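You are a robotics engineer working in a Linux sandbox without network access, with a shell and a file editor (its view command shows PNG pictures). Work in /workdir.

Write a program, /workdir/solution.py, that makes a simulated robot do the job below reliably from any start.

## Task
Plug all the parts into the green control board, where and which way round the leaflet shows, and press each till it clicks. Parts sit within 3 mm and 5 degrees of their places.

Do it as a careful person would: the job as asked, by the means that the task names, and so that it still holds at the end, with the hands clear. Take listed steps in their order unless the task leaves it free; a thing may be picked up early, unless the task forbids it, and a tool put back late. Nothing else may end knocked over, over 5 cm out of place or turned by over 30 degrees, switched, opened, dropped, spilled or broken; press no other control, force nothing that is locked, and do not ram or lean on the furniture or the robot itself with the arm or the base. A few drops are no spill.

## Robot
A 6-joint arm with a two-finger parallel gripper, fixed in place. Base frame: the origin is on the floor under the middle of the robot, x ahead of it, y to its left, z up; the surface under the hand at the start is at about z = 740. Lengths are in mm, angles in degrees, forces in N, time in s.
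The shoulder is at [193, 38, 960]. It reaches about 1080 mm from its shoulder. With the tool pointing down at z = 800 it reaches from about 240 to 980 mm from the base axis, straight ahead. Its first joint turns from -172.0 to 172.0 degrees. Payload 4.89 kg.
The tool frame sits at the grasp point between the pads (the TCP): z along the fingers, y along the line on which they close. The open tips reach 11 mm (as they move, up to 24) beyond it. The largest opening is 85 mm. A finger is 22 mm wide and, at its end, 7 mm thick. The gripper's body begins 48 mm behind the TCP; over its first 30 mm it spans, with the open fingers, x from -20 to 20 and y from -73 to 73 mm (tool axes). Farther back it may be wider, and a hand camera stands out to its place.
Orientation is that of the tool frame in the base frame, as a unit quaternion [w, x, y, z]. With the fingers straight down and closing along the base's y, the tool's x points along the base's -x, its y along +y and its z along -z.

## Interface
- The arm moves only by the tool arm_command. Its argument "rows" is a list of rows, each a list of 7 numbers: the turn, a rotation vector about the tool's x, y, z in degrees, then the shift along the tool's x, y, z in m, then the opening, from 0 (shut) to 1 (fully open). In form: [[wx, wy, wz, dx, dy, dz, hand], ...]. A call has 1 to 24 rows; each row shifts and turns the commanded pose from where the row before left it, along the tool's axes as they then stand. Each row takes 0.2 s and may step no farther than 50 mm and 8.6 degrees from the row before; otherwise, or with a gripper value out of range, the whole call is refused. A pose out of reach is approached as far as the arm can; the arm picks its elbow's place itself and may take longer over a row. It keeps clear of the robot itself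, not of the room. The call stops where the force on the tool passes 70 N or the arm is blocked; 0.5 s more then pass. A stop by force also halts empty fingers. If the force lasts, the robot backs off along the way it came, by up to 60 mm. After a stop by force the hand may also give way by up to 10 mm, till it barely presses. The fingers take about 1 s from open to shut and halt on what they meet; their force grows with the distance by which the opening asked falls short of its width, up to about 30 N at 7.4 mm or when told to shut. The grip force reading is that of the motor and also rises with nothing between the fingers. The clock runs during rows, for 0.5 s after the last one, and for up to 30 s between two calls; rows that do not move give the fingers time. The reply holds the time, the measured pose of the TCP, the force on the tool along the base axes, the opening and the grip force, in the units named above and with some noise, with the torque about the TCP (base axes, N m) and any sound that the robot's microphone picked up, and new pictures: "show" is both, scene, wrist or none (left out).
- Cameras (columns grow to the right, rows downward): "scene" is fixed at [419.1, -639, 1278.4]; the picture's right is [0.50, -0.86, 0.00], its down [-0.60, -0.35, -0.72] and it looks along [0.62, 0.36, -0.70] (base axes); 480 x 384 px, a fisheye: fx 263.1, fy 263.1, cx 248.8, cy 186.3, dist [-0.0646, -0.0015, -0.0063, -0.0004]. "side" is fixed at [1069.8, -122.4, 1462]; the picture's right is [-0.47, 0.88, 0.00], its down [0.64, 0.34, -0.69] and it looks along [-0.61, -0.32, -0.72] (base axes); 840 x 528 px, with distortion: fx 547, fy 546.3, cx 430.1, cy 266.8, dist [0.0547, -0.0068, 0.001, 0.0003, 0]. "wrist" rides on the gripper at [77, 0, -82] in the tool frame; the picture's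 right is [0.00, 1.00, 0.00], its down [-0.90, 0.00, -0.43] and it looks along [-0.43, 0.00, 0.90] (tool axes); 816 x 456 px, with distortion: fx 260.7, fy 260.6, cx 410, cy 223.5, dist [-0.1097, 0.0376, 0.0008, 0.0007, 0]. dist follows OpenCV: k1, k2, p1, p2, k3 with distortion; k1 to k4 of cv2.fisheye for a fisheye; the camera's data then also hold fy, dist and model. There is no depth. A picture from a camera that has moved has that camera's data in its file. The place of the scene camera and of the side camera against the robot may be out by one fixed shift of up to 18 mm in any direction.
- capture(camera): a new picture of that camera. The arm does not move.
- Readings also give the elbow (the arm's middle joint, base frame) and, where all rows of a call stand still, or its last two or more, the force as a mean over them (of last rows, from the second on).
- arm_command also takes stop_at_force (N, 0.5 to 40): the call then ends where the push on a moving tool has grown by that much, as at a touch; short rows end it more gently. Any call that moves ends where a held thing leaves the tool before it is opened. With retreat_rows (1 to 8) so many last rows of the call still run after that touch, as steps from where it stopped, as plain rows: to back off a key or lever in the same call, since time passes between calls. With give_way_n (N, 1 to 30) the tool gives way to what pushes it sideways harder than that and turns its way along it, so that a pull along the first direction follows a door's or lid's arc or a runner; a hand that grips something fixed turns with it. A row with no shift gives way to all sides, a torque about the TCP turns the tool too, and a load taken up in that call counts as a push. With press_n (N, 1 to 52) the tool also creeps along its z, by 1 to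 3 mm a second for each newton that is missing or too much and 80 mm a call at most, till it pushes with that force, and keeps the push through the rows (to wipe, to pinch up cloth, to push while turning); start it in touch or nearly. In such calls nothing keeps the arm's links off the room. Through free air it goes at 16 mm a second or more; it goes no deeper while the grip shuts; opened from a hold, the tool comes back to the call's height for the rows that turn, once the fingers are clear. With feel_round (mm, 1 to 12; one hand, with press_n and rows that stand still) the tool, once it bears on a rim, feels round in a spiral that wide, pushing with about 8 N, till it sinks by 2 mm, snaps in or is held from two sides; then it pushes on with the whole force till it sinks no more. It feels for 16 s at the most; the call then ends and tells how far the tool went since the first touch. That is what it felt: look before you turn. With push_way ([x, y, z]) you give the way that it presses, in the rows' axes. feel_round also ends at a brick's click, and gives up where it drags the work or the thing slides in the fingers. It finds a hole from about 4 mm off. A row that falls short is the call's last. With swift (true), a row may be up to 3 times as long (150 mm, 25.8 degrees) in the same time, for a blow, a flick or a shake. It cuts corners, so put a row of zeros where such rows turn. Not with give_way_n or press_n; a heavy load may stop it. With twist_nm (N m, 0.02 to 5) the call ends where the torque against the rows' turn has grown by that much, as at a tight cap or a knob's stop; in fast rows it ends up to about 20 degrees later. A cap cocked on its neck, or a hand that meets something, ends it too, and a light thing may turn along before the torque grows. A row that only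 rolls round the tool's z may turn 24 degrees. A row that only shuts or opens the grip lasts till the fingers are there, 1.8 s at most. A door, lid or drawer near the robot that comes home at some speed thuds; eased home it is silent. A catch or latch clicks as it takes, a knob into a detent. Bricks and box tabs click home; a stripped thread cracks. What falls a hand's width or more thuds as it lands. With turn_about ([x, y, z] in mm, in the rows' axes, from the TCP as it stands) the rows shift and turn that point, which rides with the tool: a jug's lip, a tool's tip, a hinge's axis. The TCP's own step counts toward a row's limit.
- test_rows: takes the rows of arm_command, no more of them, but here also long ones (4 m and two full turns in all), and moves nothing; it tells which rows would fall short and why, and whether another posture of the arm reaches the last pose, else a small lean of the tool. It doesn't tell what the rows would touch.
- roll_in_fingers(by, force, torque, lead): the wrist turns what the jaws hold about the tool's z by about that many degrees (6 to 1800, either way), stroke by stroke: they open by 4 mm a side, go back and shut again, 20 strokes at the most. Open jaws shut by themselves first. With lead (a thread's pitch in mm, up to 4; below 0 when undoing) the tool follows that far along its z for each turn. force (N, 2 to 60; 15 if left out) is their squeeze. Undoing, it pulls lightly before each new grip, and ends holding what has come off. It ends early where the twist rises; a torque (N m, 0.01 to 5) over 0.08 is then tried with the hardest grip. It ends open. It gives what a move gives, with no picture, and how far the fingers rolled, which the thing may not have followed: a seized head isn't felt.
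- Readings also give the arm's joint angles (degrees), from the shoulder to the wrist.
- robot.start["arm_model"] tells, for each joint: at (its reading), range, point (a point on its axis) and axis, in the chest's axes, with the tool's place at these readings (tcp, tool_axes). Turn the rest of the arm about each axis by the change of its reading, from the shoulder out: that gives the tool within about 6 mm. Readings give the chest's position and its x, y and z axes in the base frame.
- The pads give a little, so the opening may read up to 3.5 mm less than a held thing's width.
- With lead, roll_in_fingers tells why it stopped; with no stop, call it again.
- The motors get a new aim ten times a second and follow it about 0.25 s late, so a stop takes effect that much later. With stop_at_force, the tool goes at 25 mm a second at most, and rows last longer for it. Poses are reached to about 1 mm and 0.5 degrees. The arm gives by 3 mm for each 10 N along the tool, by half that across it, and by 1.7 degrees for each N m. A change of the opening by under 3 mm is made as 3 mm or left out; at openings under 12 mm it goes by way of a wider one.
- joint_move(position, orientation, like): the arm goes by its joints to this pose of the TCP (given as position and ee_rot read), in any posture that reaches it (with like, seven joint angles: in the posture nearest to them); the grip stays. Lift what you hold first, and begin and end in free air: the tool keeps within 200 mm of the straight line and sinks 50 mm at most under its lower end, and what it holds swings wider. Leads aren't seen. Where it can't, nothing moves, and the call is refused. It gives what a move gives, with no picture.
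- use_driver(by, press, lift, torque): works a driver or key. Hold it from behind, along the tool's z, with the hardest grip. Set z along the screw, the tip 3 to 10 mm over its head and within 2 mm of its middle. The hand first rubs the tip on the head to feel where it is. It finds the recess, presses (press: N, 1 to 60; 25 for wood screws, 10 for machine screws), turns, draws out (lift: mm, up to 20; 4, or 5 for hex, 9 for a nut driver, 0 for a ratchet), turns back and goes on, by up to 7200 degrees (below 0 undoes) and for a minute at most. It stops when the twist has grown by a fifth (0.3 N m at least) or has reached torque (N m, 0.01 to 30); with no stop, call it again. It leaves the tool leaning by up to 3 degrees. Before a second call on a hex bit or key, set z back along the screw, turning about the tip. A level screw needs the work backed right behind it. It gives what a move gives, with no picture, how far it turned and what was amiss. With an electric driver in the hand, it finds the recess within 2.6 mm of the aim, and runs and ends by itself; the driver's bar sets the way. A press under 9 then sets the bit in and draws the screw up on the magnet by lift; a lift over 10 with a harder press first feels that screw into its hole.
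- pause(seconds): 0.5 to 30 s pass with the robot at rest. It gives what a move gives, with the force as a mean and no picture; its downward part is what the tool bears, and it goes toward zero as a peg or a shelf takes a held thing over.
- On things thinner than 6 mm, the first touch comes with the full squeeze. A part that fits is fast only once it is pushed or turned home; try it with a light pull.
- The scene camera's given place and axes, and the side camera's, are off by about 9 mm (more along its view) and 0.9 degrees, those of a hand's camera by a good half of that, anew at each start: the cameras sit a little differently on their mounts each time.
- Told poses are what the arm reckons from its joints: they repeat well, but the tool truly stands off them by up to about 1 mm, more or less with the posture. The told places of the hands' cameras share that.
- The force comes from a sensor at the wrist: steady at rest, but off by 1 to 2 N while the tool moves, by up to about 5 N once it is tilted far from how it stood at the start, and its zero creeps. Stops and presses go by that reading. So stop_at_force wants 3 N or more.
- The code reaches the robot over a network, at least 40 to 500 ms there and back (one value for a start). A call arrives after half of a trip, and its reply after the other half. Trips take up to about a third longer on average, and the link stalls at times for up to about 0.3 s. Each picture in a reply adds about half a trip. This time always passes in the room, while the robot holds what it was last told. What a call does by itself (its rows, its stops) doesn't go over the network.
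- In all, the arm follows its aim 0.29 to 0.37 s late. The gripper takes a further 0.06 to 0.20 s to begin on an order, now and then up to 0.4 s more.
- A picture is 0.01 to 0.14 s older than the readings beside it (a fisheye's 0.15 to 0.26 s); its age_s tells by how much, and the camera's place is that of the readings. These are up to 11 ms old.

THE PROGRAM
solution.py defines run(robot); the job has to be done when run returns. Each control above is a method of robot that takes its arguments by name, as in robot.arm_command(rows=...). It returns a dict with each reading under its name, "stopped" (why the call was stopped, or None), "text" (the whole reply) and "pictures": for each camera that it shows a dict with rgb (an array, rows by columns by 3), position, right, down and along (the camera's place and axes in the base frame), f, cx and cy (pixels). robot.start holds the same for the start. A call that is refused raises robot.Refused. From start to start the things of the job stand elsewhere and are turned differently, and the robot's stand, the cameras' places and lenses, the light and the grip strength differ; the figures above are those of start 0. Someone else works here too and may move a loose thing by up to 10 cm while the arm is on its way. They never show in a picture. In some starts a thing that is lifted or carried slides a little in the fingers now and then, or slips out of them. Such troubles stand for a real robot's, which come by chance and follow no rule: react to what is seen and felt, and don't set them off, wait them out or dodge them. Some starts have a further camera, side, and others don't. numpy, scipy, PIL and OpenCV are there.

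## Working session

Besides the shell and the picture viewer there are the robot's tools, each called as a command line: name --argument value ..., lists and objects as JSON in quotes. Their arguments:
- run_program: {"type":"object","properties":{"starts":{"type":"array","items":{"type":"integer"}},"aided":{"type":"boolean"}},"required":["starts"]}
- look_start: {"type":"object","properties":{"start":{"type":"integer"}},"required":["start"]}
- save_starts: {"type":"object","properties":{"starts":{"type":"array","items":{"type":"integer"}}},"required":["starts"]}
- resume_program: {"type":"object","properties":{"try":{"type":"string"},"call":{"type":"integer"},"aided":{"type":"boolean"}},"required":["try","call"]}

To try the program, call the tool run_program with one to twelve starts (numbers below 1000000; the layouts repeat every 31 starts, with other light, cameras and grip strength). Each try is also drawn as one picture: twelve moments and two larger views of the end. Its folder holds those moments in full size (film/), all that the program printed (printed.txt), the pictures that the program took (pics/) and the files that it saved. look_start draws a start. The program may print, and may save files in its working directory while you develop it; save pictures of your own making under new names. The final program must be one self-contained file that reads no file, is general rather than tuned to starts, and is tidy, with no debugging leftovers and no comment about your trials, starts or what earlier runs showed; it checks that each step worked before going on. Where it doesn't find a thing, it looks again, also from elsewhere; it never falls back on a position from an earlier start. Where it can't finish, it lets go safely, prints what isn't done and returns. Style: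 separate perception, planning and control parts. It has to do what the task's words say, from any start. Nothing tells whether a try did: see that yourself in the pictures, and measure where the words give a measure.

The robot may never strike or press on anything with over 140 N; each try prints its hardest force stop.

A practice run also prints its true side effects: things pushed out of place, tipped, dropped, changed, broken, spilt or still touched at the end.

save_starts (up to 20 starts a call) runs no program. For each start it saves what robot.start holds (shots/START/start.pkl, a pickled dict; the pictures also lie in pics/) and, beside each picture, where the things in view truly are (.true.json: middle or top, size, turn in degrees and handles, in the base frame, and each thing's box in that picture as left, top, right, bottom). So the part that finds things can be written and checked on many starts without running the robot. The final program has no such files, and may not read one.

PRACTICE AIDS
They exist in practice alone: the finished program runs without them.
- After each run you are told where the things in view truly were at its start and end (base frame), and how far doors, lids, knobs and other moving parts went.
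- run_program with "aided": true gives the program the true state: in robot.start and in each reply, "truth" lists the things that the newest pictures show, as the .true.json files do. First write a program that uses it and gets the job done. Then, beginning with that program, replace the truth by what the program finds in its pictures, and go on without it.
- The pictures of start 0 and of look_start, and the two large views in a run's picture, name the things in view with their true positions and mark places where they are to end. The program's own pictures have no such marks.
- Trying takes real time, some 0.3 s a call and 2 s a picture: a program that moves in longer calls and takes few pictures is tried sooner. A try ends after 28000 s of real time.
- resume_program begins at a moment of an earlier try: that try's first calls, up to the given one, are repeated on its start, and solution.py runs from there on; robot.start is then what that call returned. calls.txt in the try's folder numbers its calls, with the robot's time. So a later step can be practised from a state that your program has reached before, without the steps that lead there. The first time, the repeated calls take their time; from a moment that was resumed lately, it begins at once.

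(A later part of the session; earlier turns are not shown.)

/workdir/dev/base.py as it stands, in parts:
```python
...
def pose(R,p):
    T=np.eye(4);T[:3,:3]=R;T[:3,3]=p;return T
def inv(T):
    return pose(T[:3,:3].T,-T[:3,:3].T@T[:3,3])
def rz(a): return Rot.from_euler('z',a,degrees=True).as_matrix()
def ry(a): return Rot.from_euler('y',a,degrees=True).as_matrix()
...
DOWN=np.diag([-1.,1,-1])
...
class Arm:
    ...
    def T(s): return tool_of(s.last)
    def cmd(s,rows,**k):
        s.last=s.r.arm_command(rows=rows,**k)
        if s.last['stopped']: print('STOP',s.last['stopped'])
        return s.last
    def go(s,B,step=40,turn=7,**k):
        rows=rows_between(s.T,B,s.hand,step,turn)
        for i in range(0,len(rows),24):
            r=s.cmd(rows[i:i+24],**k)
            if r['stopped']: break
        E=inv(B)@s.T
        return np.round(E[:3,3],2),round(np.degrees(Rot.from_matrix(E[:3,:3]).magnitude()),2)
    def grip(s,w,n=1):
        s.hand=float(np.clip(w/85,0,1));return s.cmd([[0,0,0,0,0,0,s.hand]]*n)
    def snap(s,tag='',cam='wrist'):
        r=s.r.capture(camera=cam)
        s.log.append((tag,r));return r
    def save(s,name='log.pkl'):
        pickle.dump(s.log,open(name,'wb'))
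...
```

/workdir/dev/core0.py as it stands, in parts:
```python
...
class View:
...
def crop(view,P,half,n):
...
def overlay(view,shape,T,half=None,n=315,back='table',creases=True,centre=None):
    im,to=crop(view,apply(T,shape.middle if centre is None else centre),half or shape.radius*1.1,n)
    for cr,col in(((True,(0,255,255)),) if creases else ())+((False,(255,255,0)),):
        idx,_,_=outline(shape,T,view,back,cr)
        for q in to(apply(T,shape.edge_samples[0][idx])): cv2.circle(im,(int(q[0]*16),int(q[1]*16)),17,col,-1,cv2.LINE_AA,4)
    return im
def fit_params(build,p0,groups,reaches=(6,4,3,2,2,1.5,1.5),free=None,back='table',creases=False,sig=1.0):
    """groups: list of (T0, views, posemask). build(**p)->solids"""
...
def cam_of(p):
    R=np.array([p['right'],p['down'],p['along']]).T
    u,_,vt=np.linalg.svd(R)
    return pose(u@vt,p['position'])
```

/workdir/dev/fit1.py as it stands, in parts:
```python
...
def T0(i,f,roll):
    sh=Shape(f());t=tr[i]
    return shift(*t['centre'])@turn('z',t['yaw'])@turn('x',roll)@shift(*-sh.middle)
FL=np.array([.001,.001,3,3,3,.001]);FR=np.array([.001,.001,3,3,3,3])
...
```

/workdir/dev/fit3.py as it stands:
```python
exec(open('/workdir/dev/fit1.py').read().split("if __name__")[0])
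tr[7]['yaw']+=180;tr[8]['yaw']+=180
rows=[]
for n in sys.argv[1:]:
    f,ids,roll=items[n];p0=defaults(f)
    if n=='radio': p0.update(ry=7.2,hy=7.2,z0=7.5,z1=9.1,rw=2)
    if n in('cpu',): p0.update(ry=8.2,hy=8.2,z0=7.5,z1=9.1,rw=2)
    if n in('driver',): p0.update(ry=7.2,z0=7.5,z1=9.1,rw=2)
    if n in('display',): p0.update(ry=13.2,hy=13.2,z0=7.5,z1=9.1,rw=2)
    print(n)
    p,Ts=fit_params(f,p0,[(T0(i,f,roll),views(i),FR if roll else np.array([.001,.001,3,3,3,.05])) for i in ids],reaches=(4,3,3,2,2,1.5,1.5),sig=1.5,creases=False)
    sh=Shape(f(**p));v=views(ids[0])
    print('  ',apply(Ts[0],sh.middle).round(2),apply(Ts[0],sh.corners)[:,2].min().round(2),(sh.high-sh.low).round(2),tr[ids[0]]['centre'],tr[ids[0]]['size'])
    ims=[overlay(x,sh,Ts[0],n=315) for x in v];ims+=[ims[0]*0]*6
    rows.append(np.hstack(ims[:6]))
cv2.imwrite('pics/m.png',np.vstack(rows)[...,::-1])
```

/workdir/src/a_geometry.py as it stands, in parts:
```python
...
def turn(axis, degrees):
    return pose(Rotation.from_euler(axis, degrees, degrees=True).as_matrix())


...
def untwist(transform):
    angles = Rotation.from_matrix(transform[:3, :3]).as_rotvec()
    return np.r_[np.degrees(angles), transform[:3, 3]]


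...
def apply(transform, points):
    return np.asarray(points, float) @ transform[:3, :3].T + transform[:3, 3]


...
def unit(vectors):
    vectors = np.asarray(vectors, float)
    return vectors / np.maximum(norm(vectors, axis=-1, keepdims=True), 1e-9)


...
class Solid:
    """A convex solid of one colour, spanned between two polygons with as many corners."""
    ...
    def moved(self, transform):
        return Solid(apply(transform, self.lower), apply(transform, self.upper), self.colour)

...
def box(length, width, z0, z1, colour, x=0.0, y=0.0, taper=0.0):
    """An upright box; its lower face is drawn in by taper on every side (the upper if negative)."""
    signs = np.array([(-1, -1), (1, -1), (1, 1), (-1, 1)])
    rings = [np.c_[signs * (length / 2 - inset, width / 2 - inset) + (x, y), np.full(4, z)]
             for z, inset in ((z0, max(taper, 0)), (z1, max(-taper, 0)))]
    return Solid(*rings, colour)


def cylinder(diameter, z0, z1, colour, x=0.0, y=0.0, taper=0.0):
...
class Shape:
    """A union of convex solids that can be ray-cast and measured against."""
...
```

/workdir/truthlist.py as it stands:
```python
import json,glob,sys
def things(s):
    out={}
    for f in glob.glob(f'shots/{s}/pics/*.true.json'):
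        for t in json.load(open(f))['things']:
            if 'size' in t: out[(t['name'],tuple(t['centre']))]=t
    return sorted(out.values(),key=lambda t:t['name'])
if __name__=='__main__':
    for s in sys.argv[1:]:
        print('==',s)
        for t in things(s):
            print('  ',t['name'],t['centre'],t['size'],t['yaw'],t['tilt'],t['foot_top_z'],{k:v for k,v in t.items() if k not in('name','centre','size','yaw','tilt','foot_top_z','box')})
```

View /workdir/pics/m.png

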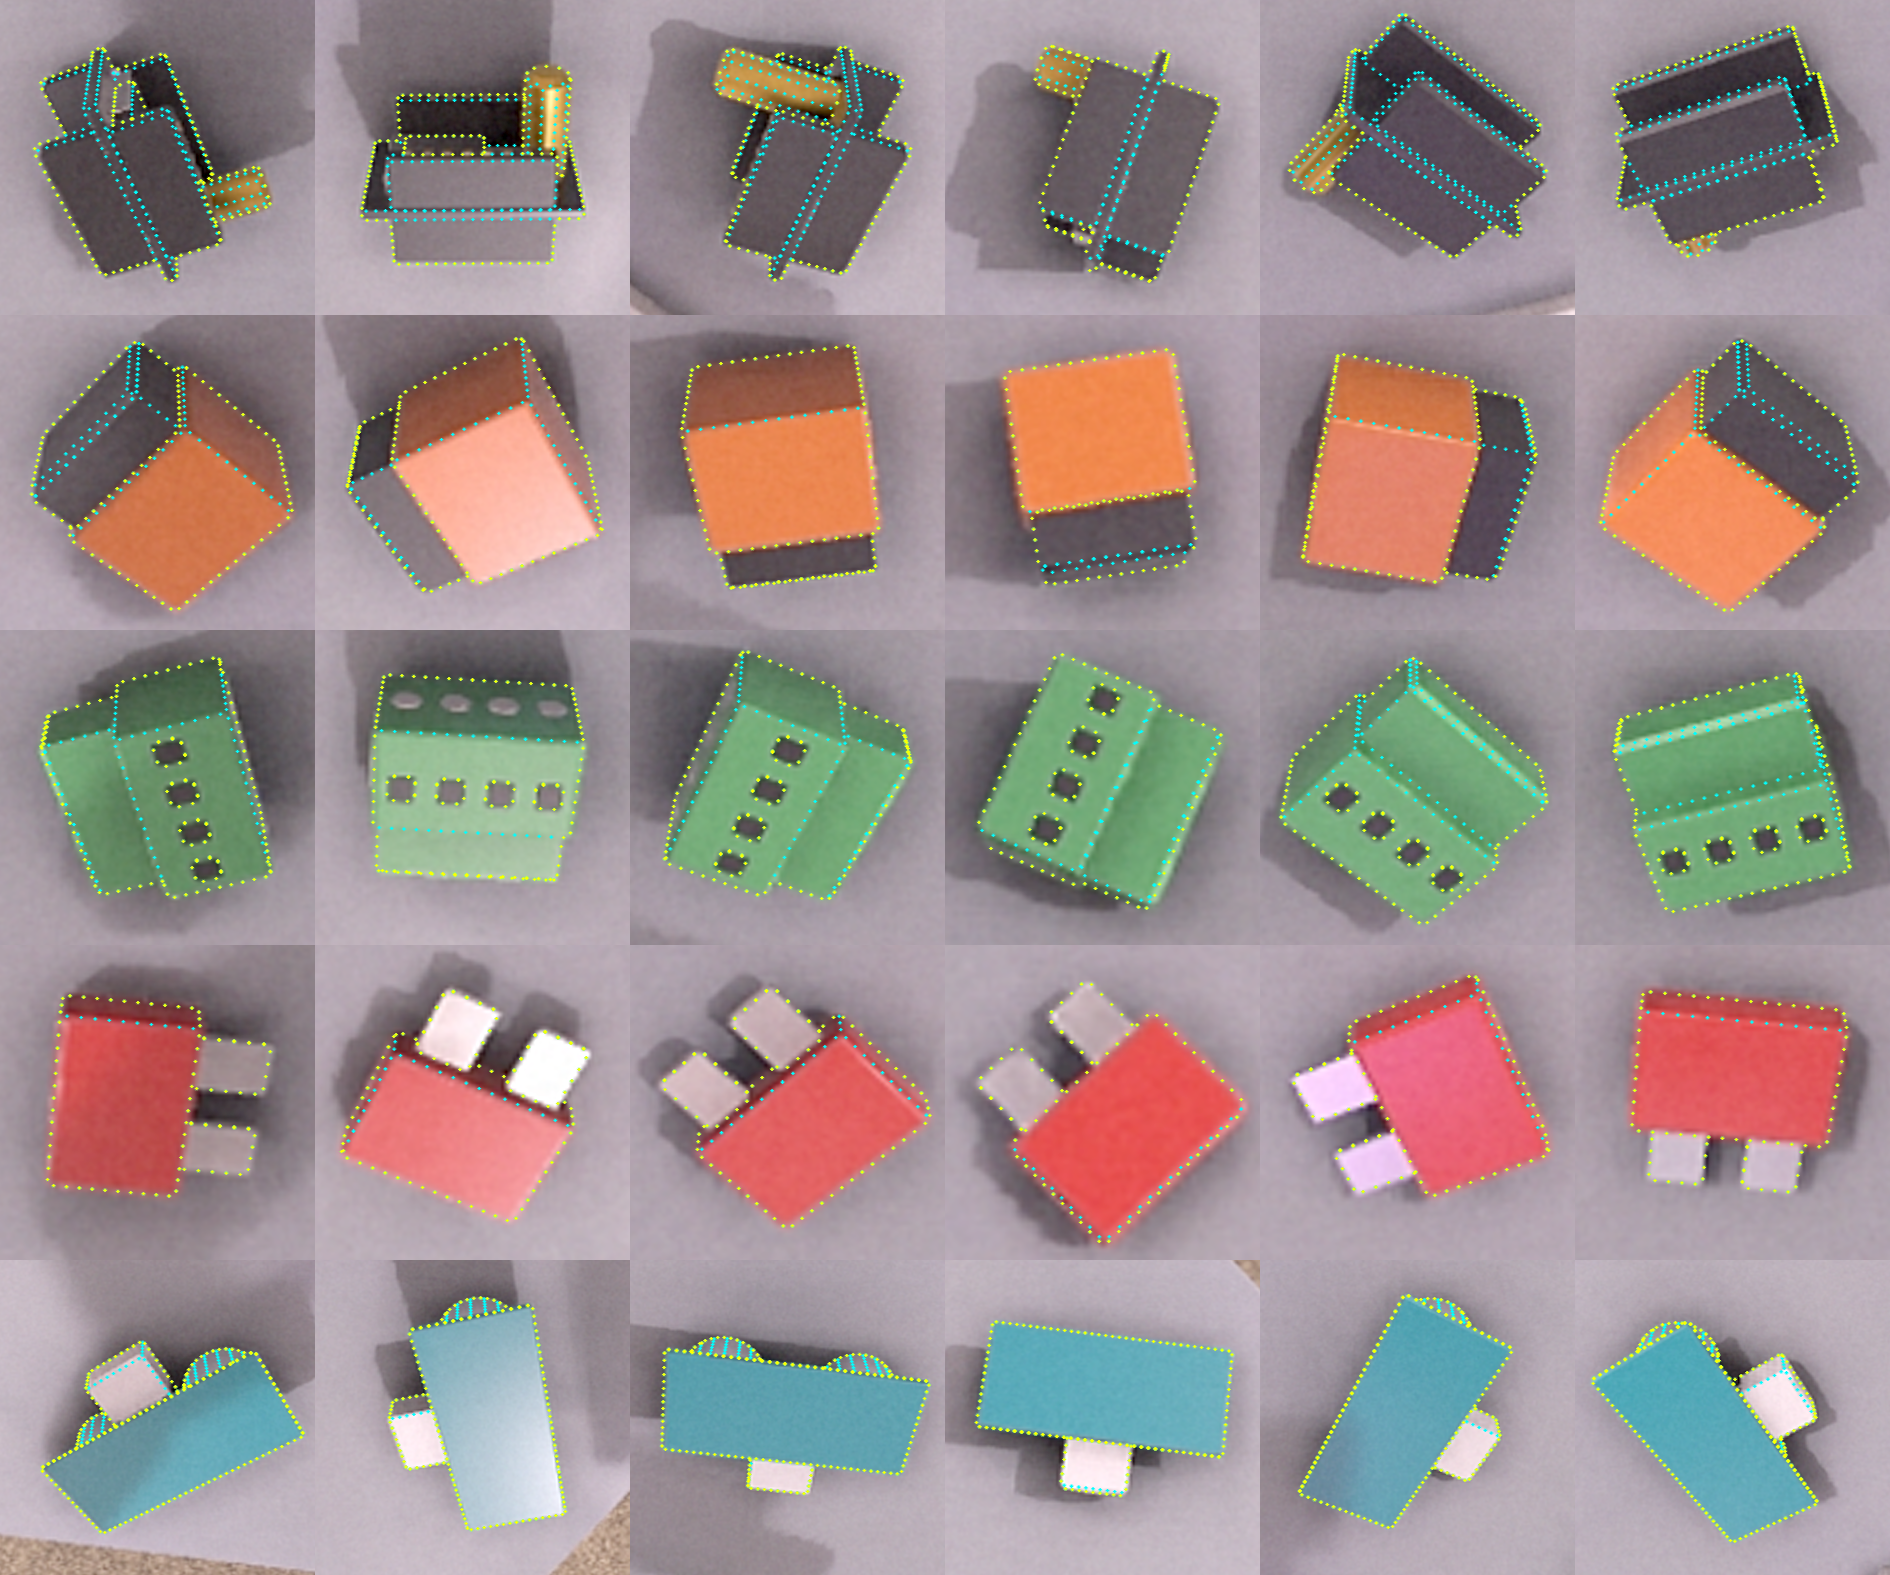

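```bash
cd /workdir; cat > dev/e1.py <<'E'
def run(robot):
    a=Arm(robot)
    def show(tag,G):
        E=a.T@inv(G);print(tag,a.last['time_s'],(a.T[:3,3]-G[:3,3]).round(2),np.degrees(Rot.from_matrix(E[:3,:3]).as_rotvec()).round(2),a.last['force'])
    G=pose(DOWN,[640,-400,900]);a.go(G);show('go',G)
    for i in range(3): a.cmd([[0]*6+[1]]);show('zero',G)
    a.last=robot.pause(seconds=1);show('pause',G)
    for i in range(4): a.go(G);show('corr',G)
    for i in range(4):
        G=G@pose(np.eye(3),[.3,0,0]);a.cmd([[0,0,0,.0003,0,0,1]]);show('x.3',G)
    for i in range(4):
        G=G@pose(np.eye(3),[0,0,10]);a.cmd([[0,0,0,0,0,.01,1]]);show('z10',G)
    for i in range(4):
        G=G@pose(np.eye(3),[0,0,-10]);a.cmd([[0,0,0,0,0,-.002,1]]*5+[[0]*6+[1]]*2);show('z-10 slow',G)
    for i in range(3):
        G=G@pose(np.eye(3),[0,0,10]);a.cmd([[0,0,0,0,0,.002,1]]*5,stop_at_force=5);show('z10 guarded',G)
    for i in range(3):
        G=G@pose(rz(20),[0,0,0]);a.cmd([[0,0,5,0,0,0,1]]*4);show('roll',G)
    a.go(pose(DOWN,[560,-420,1000]))
    a.go(pose(DOWN@ry(-25),[540,-400,900]))
    a.go(pose(rz(0)@DOWN@ry(0),[400,-450,800]))
    for w in (85,60,45,30,20,10,0):
        a.grip(w);print(w,a.last['time_s'],a.last['grip_width'],a.last['grip_force']);a.snap(('w',a.last['grip_width']))
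    a.grip(30)
    C=np.array([1069.8,-122.4,1462]);P=np.array([840,-200,1130])
    a.go(pose(DOWN,[600,-400,1000]))
    for yaw in(-60,30,120):
        print(a.go(pose(rz(yaw)@DOWN,P)));a.log.append((('side',a.T),robot.capture(camera='side')))
    a.save()
E
cat dev/base.py dev/e1.py > solution.py; python3 - <<'E'
from truthlist import *
import numpy as np
for s in range(31):
    t=things(s);b=[x for x in t if x['name']=='carrier board'][0]
    c,sn=np.cos(np.radians(b['yaw'])),np.sin(np.radians(b['yaw']));R=np.array([[c,sn],[-sn,c]])
    ps=[x for x in t if x['size'][2]<30 and x['size'][0]<50]
    d=sorted([(round(np.hypot(x['centre'][0]-60,x['centre'][1])),x['name'][:7]) for x in ps])
    q=np.array([R@(np.array(x['centre'][:2])-b['centre'][:2]) for x in ps])
    print(s,len(ps),d[0][0],d[-3:],'board',round(np.hypot(b['centre'][0]-60,b['centre'][1])),'base in board',(R@(np.array([60,0])-b['centre'][:2])).round(),q.min(0).round(),q.max(0).round())
E
```

```text
0 13 442 [(786, 'distanc'), (848, 'termina'), (937, 'display')] board 789 base in board [ 529. -586.] [-191. -248.] [243.  67.]
1 13 482 [(861, 'termina'), (887, 'relay'), (931, 'process')] board 731 base in board [ 531. -501.] [-191. -205.] [225. 125.]
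2 13 388 [(701, 'motor d'), (712, 'blade f'), (732, 'motor d')] board 626 base in board [-168. -603.] [-215. -218.] [217. 117.]
3 13 508 [(879, 'blade f'), (899, 'buzzer'), (925, 'process')] board 747 base in board [ 640. -386.] [-209. -225.] [197.  60.]
4 13 457 [(824, 'display'), (886, 'blade f'), (899, 'process')] board 726 base in board [ 530. -496.] [-199. -216.] [256. 122.]
5 13 540 [(922, 'buzzer'), (927, 'blade f'), (967, 'display')] board 826 base in board [ 621. -545.] [-211. -190.] [244. 154.]
6 13 463 [(788, 'blade f'), (853, 'radio m'), (892, 'buzzer')] board 716 base in board [ 513. -500.] [-211. -242.] [284.  72.]
7 13 515 [(920, 'radio m'), (926, 'process'), (942, 'termina')] board 770 base in board [ 584. -501.] [-217. -234.] [235.  92.]
8 13 576 [(907, 'buzzer'), (942, 'termina'), (961, 'radio m')] board 865 base in board [ 750. -431.] [-163. -208.] [280. 148.]
9 13 448 [(815, 'display'), (880, 'buzzer'), (909, 'process')] board 763 base in board [ 603. -467.] [-184. -241.] [227.  94.]
10 13 507 [(912, 'display'), (942, 'process'), (976, 'termina')] board 785 base in board [ 758. -203.] [-189. -267.] [261. 132.]
11 13 559 [(873, 'buzzer'), (956, 'display'), (966, 'radio m')] board 887 base in board [ 718. -521.] [-182. -252.] [260.  67.]
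12 13 527 [(839, 'termina'), (842, 'display'), (887, 'termina')] board 744 base in board [ 550. -501.] [-206. -208.] [231. 122.]
13 13 495 [(863, 'process'), (873, 'display'), (935, 'buzzer')] board 776 base in board [ 577. -519.] [-216. -249.] [242.  42.]
14 13 508 [(961, 'termina'), (997, 'buzzer'), (1028, 'display')] board 867 base in board [ 630. -596.] [-209. -227.] [281. 124.]
15 13 558 [(947, 'relay'), (948, 'buzzer'), (950, 'process')] board 850 base in board [ 700. -482.] [-191. -193.] [261. 149.]
16 13 543 [(902, 'termina'), (962, 'termina'), (971, 'process')] board 802 base in board [ 630. -496.] [-196. -224.] [212.  90.]
17 13 512 [(857, 'termina'), (931, 'process'), (959, 'termina')] board 763 base in board [ 448. -617.] [-275. -217.] [192.  46.]
18 13 563 [(976, 'display'), (982, 'process'), (992, 'termina')] board 844 base in board [ 727. -429.] [-217. -252.] [239. 139.]
19 13 416 [(866, 'blade f'), (884, 'termina'), (911, 'buzzer')] board 689 base in board [ 403. -559.] [-222. -213.] [207. 126.]
20 13 476 [(753, 'speed k'), (770, 'blade f'), (825, 'motor d')] board 695 base in board [-110. -686.] [-168. -221.] [250.  82.]
21 13 559 [(907, 'termina'), (988, 'process'), (1038, 'radio m')] board 819 base in board [ 656. -492.] [-211. -206.] [211. 134.]
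22 13 540 [(847, 'radio m'), (900, 'blade f'), (941, 'termina')] board 747 base in board [ 640. -386.] [-206. -212.] [225. 121.]
23 13 605 [(997, 'radio m'), (1002, 'display'), (1057, 'termina')] board 870 base in board [ 663. -562.] [-209. -197.] [243. 118.]
24 13 505 [(893, 'process'), (916, 'display'), (918, 'termina')] board 781 base in board [ 610. -489.] [-230. -192.] [233. 128.]
25 13 481 [(848, 'process'), (854, 'termina'), (895, 'buzzer')] board 718 base in board [ 497. -519.] [-214. -208.] [212. 120.]
26 13 485 [(898, 'display'), (942, 'buzzer'), (946, 'speed k')] board 721 base in board [ 582. -425.] [-283. -247.] [188.  58.]
27 13 626 [(969, 'process'), (1004, 'display'), (1046, 'buzzer')] board 876 base in board [-536. -694.] [-235. -204.] [ 50. 186.]
28 13 444 [(864, 'buzzer'), (910, 'process'), (933, 'speed k')] board 736 base in board [ 660. -326.] [-172. -215.] [299. 122.]
29 13 592 [(941, 'buzzer'), (948, 'speed k'), (986, 'process')] board 832 base in board [ 580. -596.] [-191. -206.] [308. 117.]
30 13 549 [(915, 'motor d'), (924, 'blade f'), (968, 'display')] board 798 base in board [ 530. -596.] [-201. -210.] [148. 119.]
```

run_program --starts '[0]'

```text
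start 0: the program ran to its end; ended at 67 s after 52 calls; force stops 0; side effects: none; picture: runs/007_start0/film.png
truly, at the start (base frame, mm): carrier board middle [656.0, -517.0, 759.0], turned -173.0 degrees; processor module middle [451.0, -514.0, 749.0], turned 1.0 degrees; motor driver middle [385.0, -300.0, 751.0], turned 58.0 degrees; motor driver middle [448.0, -558.0, 751.0], turned 5.0 degrees; radio module middle [632.0, -294.0, 749.0], turned -60.0 degrees; relay middle [499.0, -564.0, 748.0], turned -149.0 degrees; relay middle [455.0, -349.0, 748.0], turned -121.0 degrees; terminal block middle [425.0, -420.0, 746.0], turned -64.0 degrees; terminal block middle [829.0, -357.0, 746.0], turned -14.0 degrees; blade fuse middle [481.0, -425.0, 743.0], turned 94.0 degrees; display module middle [845.0, -512.0, 749.0], turned 103.0 degrees; buzzer middle [428.0, -298.0, 749.0], turned 80.0 degrees; distance sensor middle [790.0, -291.0, 747.0], turned -137.0 degrees; speed knob middle [462.0, -608.0, 748.0], turned -5.0 degrees; yellow plug middle [180.0, -366.0, 766.0], turned 0.0 degrees; blue plug middle [180.0, -406.0, 766.0], turned 0.0 degrees
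truly, at the end (base frame, mm): carrier board middle [656.0, -517.0, 759.0], turned -173.0 degrees; processor module middle [451.0, -514.0, 749.0], turned 1.0 degrees; motor driver middle [385.0, -300.0, 751.0], turned 58.0 degrees; motor driver middle [448.0, -558.0, 751.0], turned 5.0 degrees; radio module middle [632.0, -294.0, 749.0], turned -60.0 degrees; relay middle [499.0, -564.0, 748.0], turned -149.0 degrees; relay middle [455.0, -349.0, 748.0], turned -121.0 degrees; terminal block middle [425.0, -420.0, 746.0], turned -64.0 degrees; terminal block middle [829.0, -357.0, 746.0], turned -14.0 degrees; blade fuse middle [481.0, -425.0, 743.0], turned 94.0 degrees; display module middle [845.0, -512.0, 749.0], turned 103.0 degrees; buzzer middle [428.0, -298.0, 749.0], turned 80.0 degrees; distance sensor middle [790.0, -291.0, 747.0], turned -137.0 degrees; speed knob middle [462.0, -608.0, 748.0], turned -5.0 degrees
go 2.8 [ 0.4  0.2 -0.5] [ 0.11  0.11 -0.11] [0.4, 0.0, -0.4]
zero 3.7 [ 0.1 -0.1 -0.2] [ 0.   -0.11 -0.11] [0.2, 0.1, -0.3]
zero 4.7 [ 0.1 -0.1 -0.2] [ 0.   -0.11 -0.11] [0.2, 0.3, -0.4]
zero 5.6 [ 0.1 -0.1 -0.2] [ 0.   -0.11 -0.11] [0.0, 0.2, -0.2]
pause 7.2 [ 0.1 -0.1 -0.2] [ 0.   -0.11 -0.11] [0.0, 0.1, -0.3]
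corr 8.2 [ 0.1 -0.1 -0.2] [ 0.   -0.11 -0.11] [0.1, 0.0, -0.3]
corr 9.2 [-0.1  0.4 -0.4] [-0.23  0.23  0.34] [-0.5, 0.4, -0.2]
corr 10.1 [ 0.  -0.1  0.9] [ 0.11 -0.23 -0.34] [-0.3, -0.3, 0.3]
corr 11.1 [-0.2 -0.3 -0.1] [-0.23  0.23  0.23] [0.0, -0.3, 0.2]
x.3 12.0 [ 0.1 -0.3 -0.2] [-0.11  0.23  0.23] [-0.1, -0.4, 0.1]
x.3 13.0 [-0.6  0.1 -0.2] [-0.11  0.23  0.23] [0.4, -0.3, 0.1]
x.3 14.0 [-0.1  0.1 -0.3] [-0.11  0.23  0.23] [0.1, -0.3, 0.0]
x.3 14.9 [ 0.2  0.1 -0.3] [-0.11  0.23  0.23] [0.4, -0.2, 0.2]
z10 15.9 [-0.   0.4 -0.1] [-0.11  0.23  0.23] [0.1, -0.1, 0.5]
z10 16.9 [ 0.2 -0.1  0.1] [-0.23  0.23  0.23] [-0.3, 0.2, 0.2]
z10 17.8 [ 0.3  0.  -0.4] [-0.11  0.23  0.23] [0.4, 0.0, 0.1]
z10 18.8 [-0.2  0.7 -0.1] [-0.11  0.23  0.23] [0.2, -0.1, 0.1]
z-10 slow 20.9 [-0.2 -0.1 -0.6] [-0.11  0.23  0.23] [0.1, -0.1, 0.0]
z-10 slow 23.1 [-0.3 -0.2  0.4] [-0.23  0.23  0.23] [-0.1, 0.1, -0.6]
z-10 slow 25.2 [-0.3  0.1 -0.1] [-0.11  0.23  0.23] [-0.3, 0.1, -0.1]
z-10 slow 27.4 [-0.3  0.   0. ] [-0.11  0.23  0.23] [0.5, 0.3, -0.3]
z10 guarded 29.2 [-0.4  0.  -0.3] [-0.11  0.23  0.23] [0.2, 0.3, 0.2]
z10 guarded 30.9 [-0.2 -0.6 -0.2] [-0.11  0.23  0.23] [-0.8, -0.2, 0.1]
z10 guarded 32.7 [-0.4 -0.5 -0.4] [-0.11  0.23  0.23] [-0.1, 0.3, 0.2]
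roll 34.2 [-0.4 -0.5 -0.3] [-0.07  0.25  0.3 ] [0.5, 0.0, 0.1]
roll 35.8 [-0.4 -0.5 -0.3] [0.12 0.32 0.23] [0.3, 0.4, 0.7]
roll 37.4 [-0.4 -0.6 -0.2] [0.17 0.3  0.25] [-0.2, 0.2, 0.1]
85 44.2 85.2 0.1
60 45.8 60.5 0.1
45 47.3 45.2 0.1
30 48.8 30.5 0.1
20 50.1 20.5 0.0
10 51.5 10.5 0.0
0 53.0 0.0 21.7
(array([-0.18, -0.68, -0.4 ]), np.float64(0.26))
(array([-0.04, -0.14, -0.2 ]), np.float64(0.37))
(array([ 0.17,  0.1 , -0.5 ]), np.float64(0.44))
```

```bash
cd /workdir; cat > /tmp/v.py <<'E'
exec(open('/workdir/dev/core0.py').read())
l=pickle.load(open('runs/007_start0/log.pkl','rb'))
ims=[]
for t,r in l:
    if t[0]=='side':
        p=r['pictures']['side'];v=View(p,cam_of(p));T=t[1]
        im,to=crop(v,apply(T,[20,0,-110]),170,630)
        for z in (0,-48,-78,-100,-142,-242):
            q=to(apply(T,[[0,0,z]]))[0];cv2.circle(im,(int(q[0]),int(q[1])),3,(255,255,0),-1)
        q=to(apply(T,[[77,0,-82]]))[0];cv2.circle(im,(int(q[0]),int(q[1])),3,(255,0,0),-1)
        ims.append(im)
w=[((r['pictures']['wrist']['rgb'][156:,93:723]/255.)**.55*255).astype(np.uint8) for t,r in l if t[0]=='w']
cv2.imwrite('pics/m.png',np.vstack([np.hstack(ims),np.hstack(w[:3]),np.hstack([w[3],w[4],w[6]])])[...,::-1])
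E
python3 /tmp/v.py
```

```text
(no output)
```

View /workdir/pics/m.png

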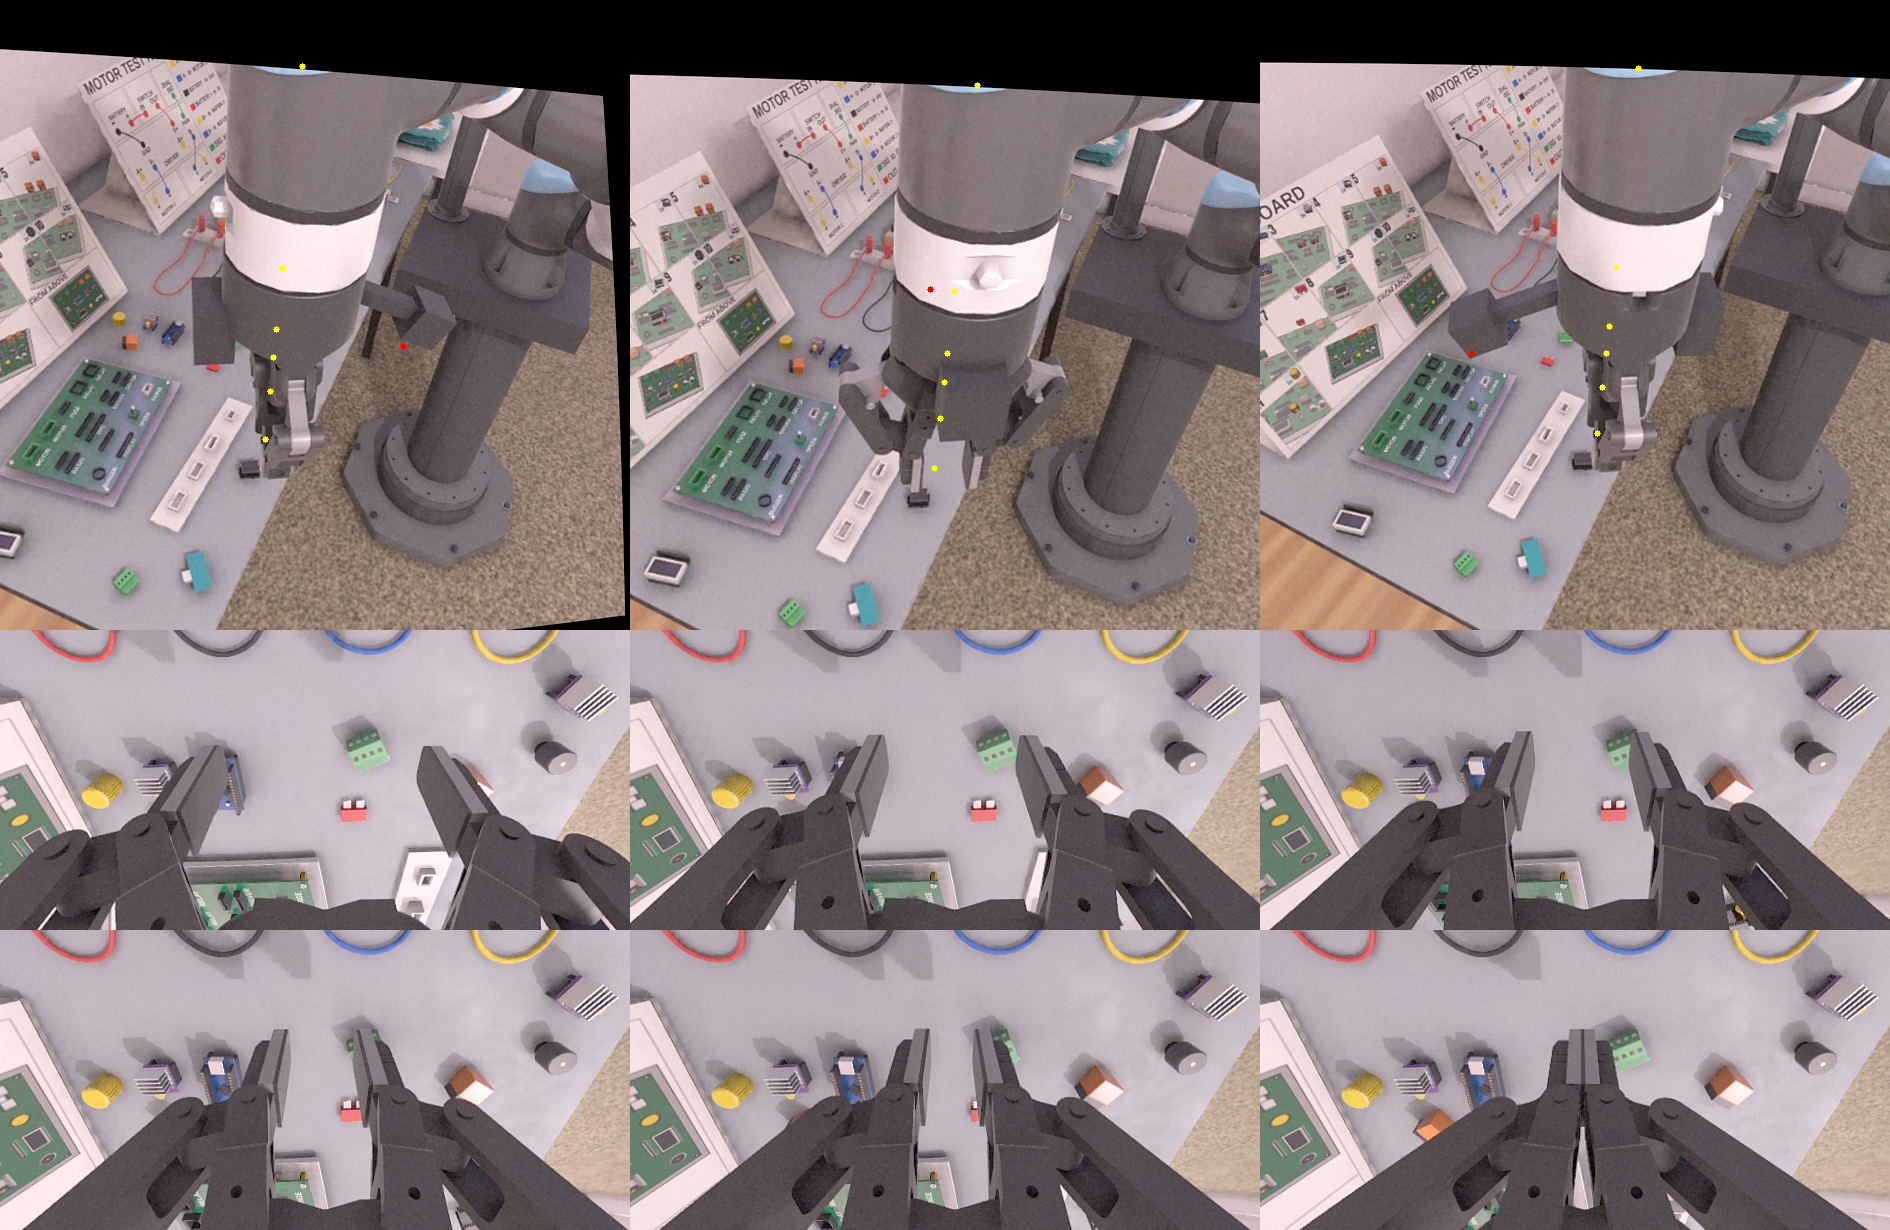

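```bash
cd /workdir; cat > dev/fit4.py <<'E'
exec(open('/workdir/dev/core0.py').read())
X,Z,LP,cams,B=pickle.load(open('dev/ba0.pkl','rb'))
CAM=pose(np.array([[0,1,0],[-0.902,0,-0.4317],[-0.4317,0,0.902]]).T,[77.4,0,-82])
l=pickle.load(open('runs/007_start0/log.pkl','rb'))
def tip(w): return np.sqrt(57.5**2-(w/2-5.7)**2)-33
def link(a,b,width,thick,colour='finger'):
    a,b=np.array(a,float),np.array(b,float);n=unit(b-a)[::-1]*(1,-1)*thick/2
    ring=np.array([a-n,a+n,b+n,b-n])
    return Solid(*[np.c_[np.full(4,x),ring] for x in(-width/2,width/2)],colour)
def hand(w,dz=0,t=6.6,pw=22,e=0):
    z=tip(w)+dz;h=w/2+e
    one=[box(pw,t,z-37.5,z,'finger',y=h+t/2),link((h+10,z-7),(h+10,z-40),14,8),link((h+1,z-45),(h+31,z-51),27,13),link((13.2,-77.5),(h+7.5,z-44.5),39,12),link((h+25.5,z-51),(h*.17+55,-63-h*.56),27,12)]
    return one+[s.moved(turn('z',180)) for s in one]+[box(40,75,-100,-64,'finger'),cylinder(76,-142,-95,'finger')]
W=[(t[1],View(r['pictures']['wrist'],CAM@X)) for t,r in l if t[0]=='w']
for w,v in W:
    f=lambda t=6.6,pw=22,e=0:hand(w,0,t,pw,e)[0::5][:2]
    p,Ts=fit_params(lambda e=0:[s for s in hand(w,0,6.6,22,e)[0:6:5]],dict(e=0.),[(np.eye(4),[v],np.array([.001,.001,.001,.001,2,2]))],reaches=(4,3,2,2))
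    print(w,untwist(Ts[0]).round(2))
ims=[overlay(v,Shape(hand(w)),np.eye(4),half=60,n=630,centre=[0,0,-5]) for w,v in W[0:7:3]]
S=[]
for t,r in l:
    if t[0]=='side':
        p=r['pictures']['side'];v=View(p,cam_of(p));v.cam[:3,3]+=[0,6,0]
        sh=Shape(hand(30)+[box(24,24,-26,2,'black').moved(CAM),box(20,38,-125,-70,'black',-47),cylinder(80,-290,-142,'white')],2)
        S.append(overlay(v,sh,t[1],half=130,n=630,centre=[20,0,-90]))
cv2.imwrite('pics/m.png',np.vstack([np.hstack(ims),np.hstack(S)])[...,::-1])
E
python3 dev/fit4.py
```

```text
med 0.084 {'e': 0.25}
85.2 [-0.   -0.    0.    0.    0.13 -0.37]
med 0.081 {'e': 0.1}
60.5 [ 0.   -0.   -0.   -0.    0.09  0.59]
med 0.054 {'e': 0.18}
45.2 [ 0.    0.   -0.   -0.    0.02 -0.33]
med 0.033 {'e': -0.03}
30.5 [ 0.    0.   -0.   -0.    0.03 -0.29]
med 0.069 {'e': -0.02}
20.5 [ 0.    0.   -0.    0.   -0.01 -0.31]
med 0.081 {'e': -0.03}
10.5 [ 0.    0.   -0.    0.    0.08 -0.23]
med 0.0 {'e': -0.91}
0.0 [ 0.   -0.    0.   -0.    0.04 -0.4 ]
```

View /workdir/pics/m.png

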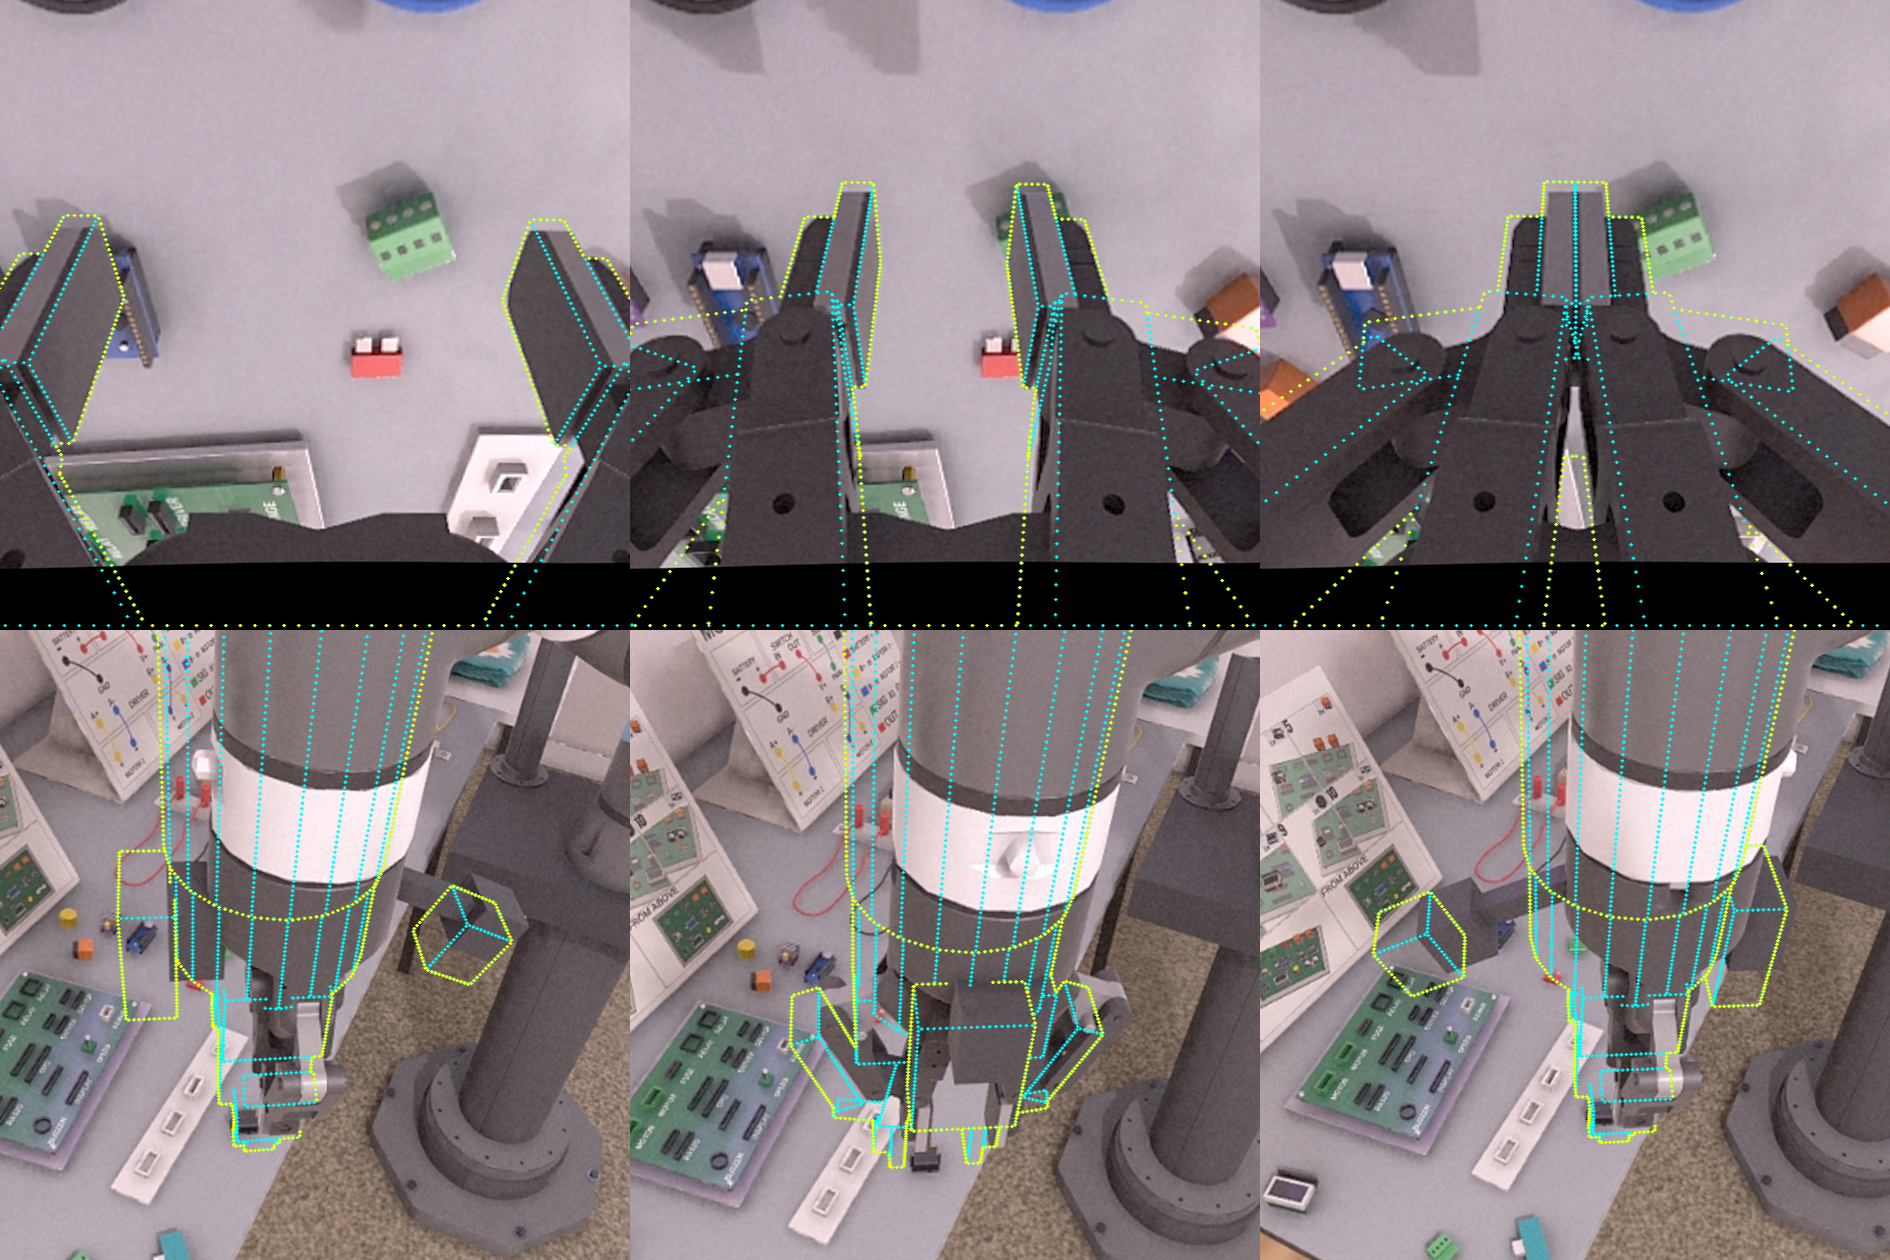

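```bash
cd /workdir; sed -i 's/z0=7.5,z1=9.1,rw=2/z0=8.5,z1=10.1,rw=2/; s/np.array(\[.001,.001,3,3,3,.05\])/np.array([.001,.001,3,3,3,.001])/' dev/fit3.py; sed -i "s/return shift(\*t\['centre'\])@/return shift(*t['centre'][:2],740.9+t['size'][1 if roll else 2]\/2)@/" dev/fit1.py; python3 dev/fit3.py cpu driver display buzzer
```

```text
cpu
med 0.1665 {'L': 45.46, 'W': 19.61, 'z0': 8.5, 'z1': 10.47, 'rf': 43.16, 'rb': 38.11, 'ry': 8.11, 'rw': 2.04, 'hl': 37.69, 'hy': 8.59, 'hw': 2.38, 'H': 18.37, 'hx': -0.02, 'ul': 9.69, 'uw': 8.66, 'uz': 15.29, 'ux': -19.57, 'bx': 15.06, 'bz': 12.38, 'cs': 7.86, 'cx': 2.95}
   [ 450.43 -514.01  750.08] 740.9 [47.14 19.61 18.37] [451.0, -514.0, 749.0] [48.0, 20.0, 18.0]
driver
med 0.2385 {'L': 23.64, 'W': 17.98, 'z0': 8.64, 'z1': 9.98, 'rf': 21.01, 'rb': 16.01, 'ry': 7.09, 'rw': 2.64, 'hl': 13.86, 'hw': 16.94, 'hx': -4.02, 'H': 20.99, 'cx': 7.85, 'cd': 6.33, 'cz': 16.78}
   [ 385.25 -300.27  751.4 ] 740.9 [23.64 17.98 20.99] [385.0, -300.0, 751.0] [24.0, 18.0, 21.0]
display
med 0.15975 {'L': 39.49, 'W': 29.49, 'z0': 8.59, 'z1': 10.48, 'rf': 36.31, 'rb': 32.18, 'ry': 12.07, 'rw': 4.27, 'fl': 39.37, 'fw': 21.47, 'fy': -3.9, 'H': 18.74, 'sl': 33.88, 'sw': 16.9, 'hl': 39.71, 'hy': 12.78, 'hz': 18.54}
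   [ 844.39 -511.98  750.27] 740.85 [39.71 29.66 18.84] [845.0, -512.0, 749.0] [40.0, 30.0, 18.0]
buzzer
med 0.22725 {'D': 18.75, 'z0': 5.74, 'H': 16.98, 'd': 12.8, 'c': 0.7, 'g': 3.06}
   [ 427.73 -298.71  749.39] 740.85 [18.91 18.91 17.08] [428.0, -298.0, 749.0] [19.0, 19.0, 17.0]
```

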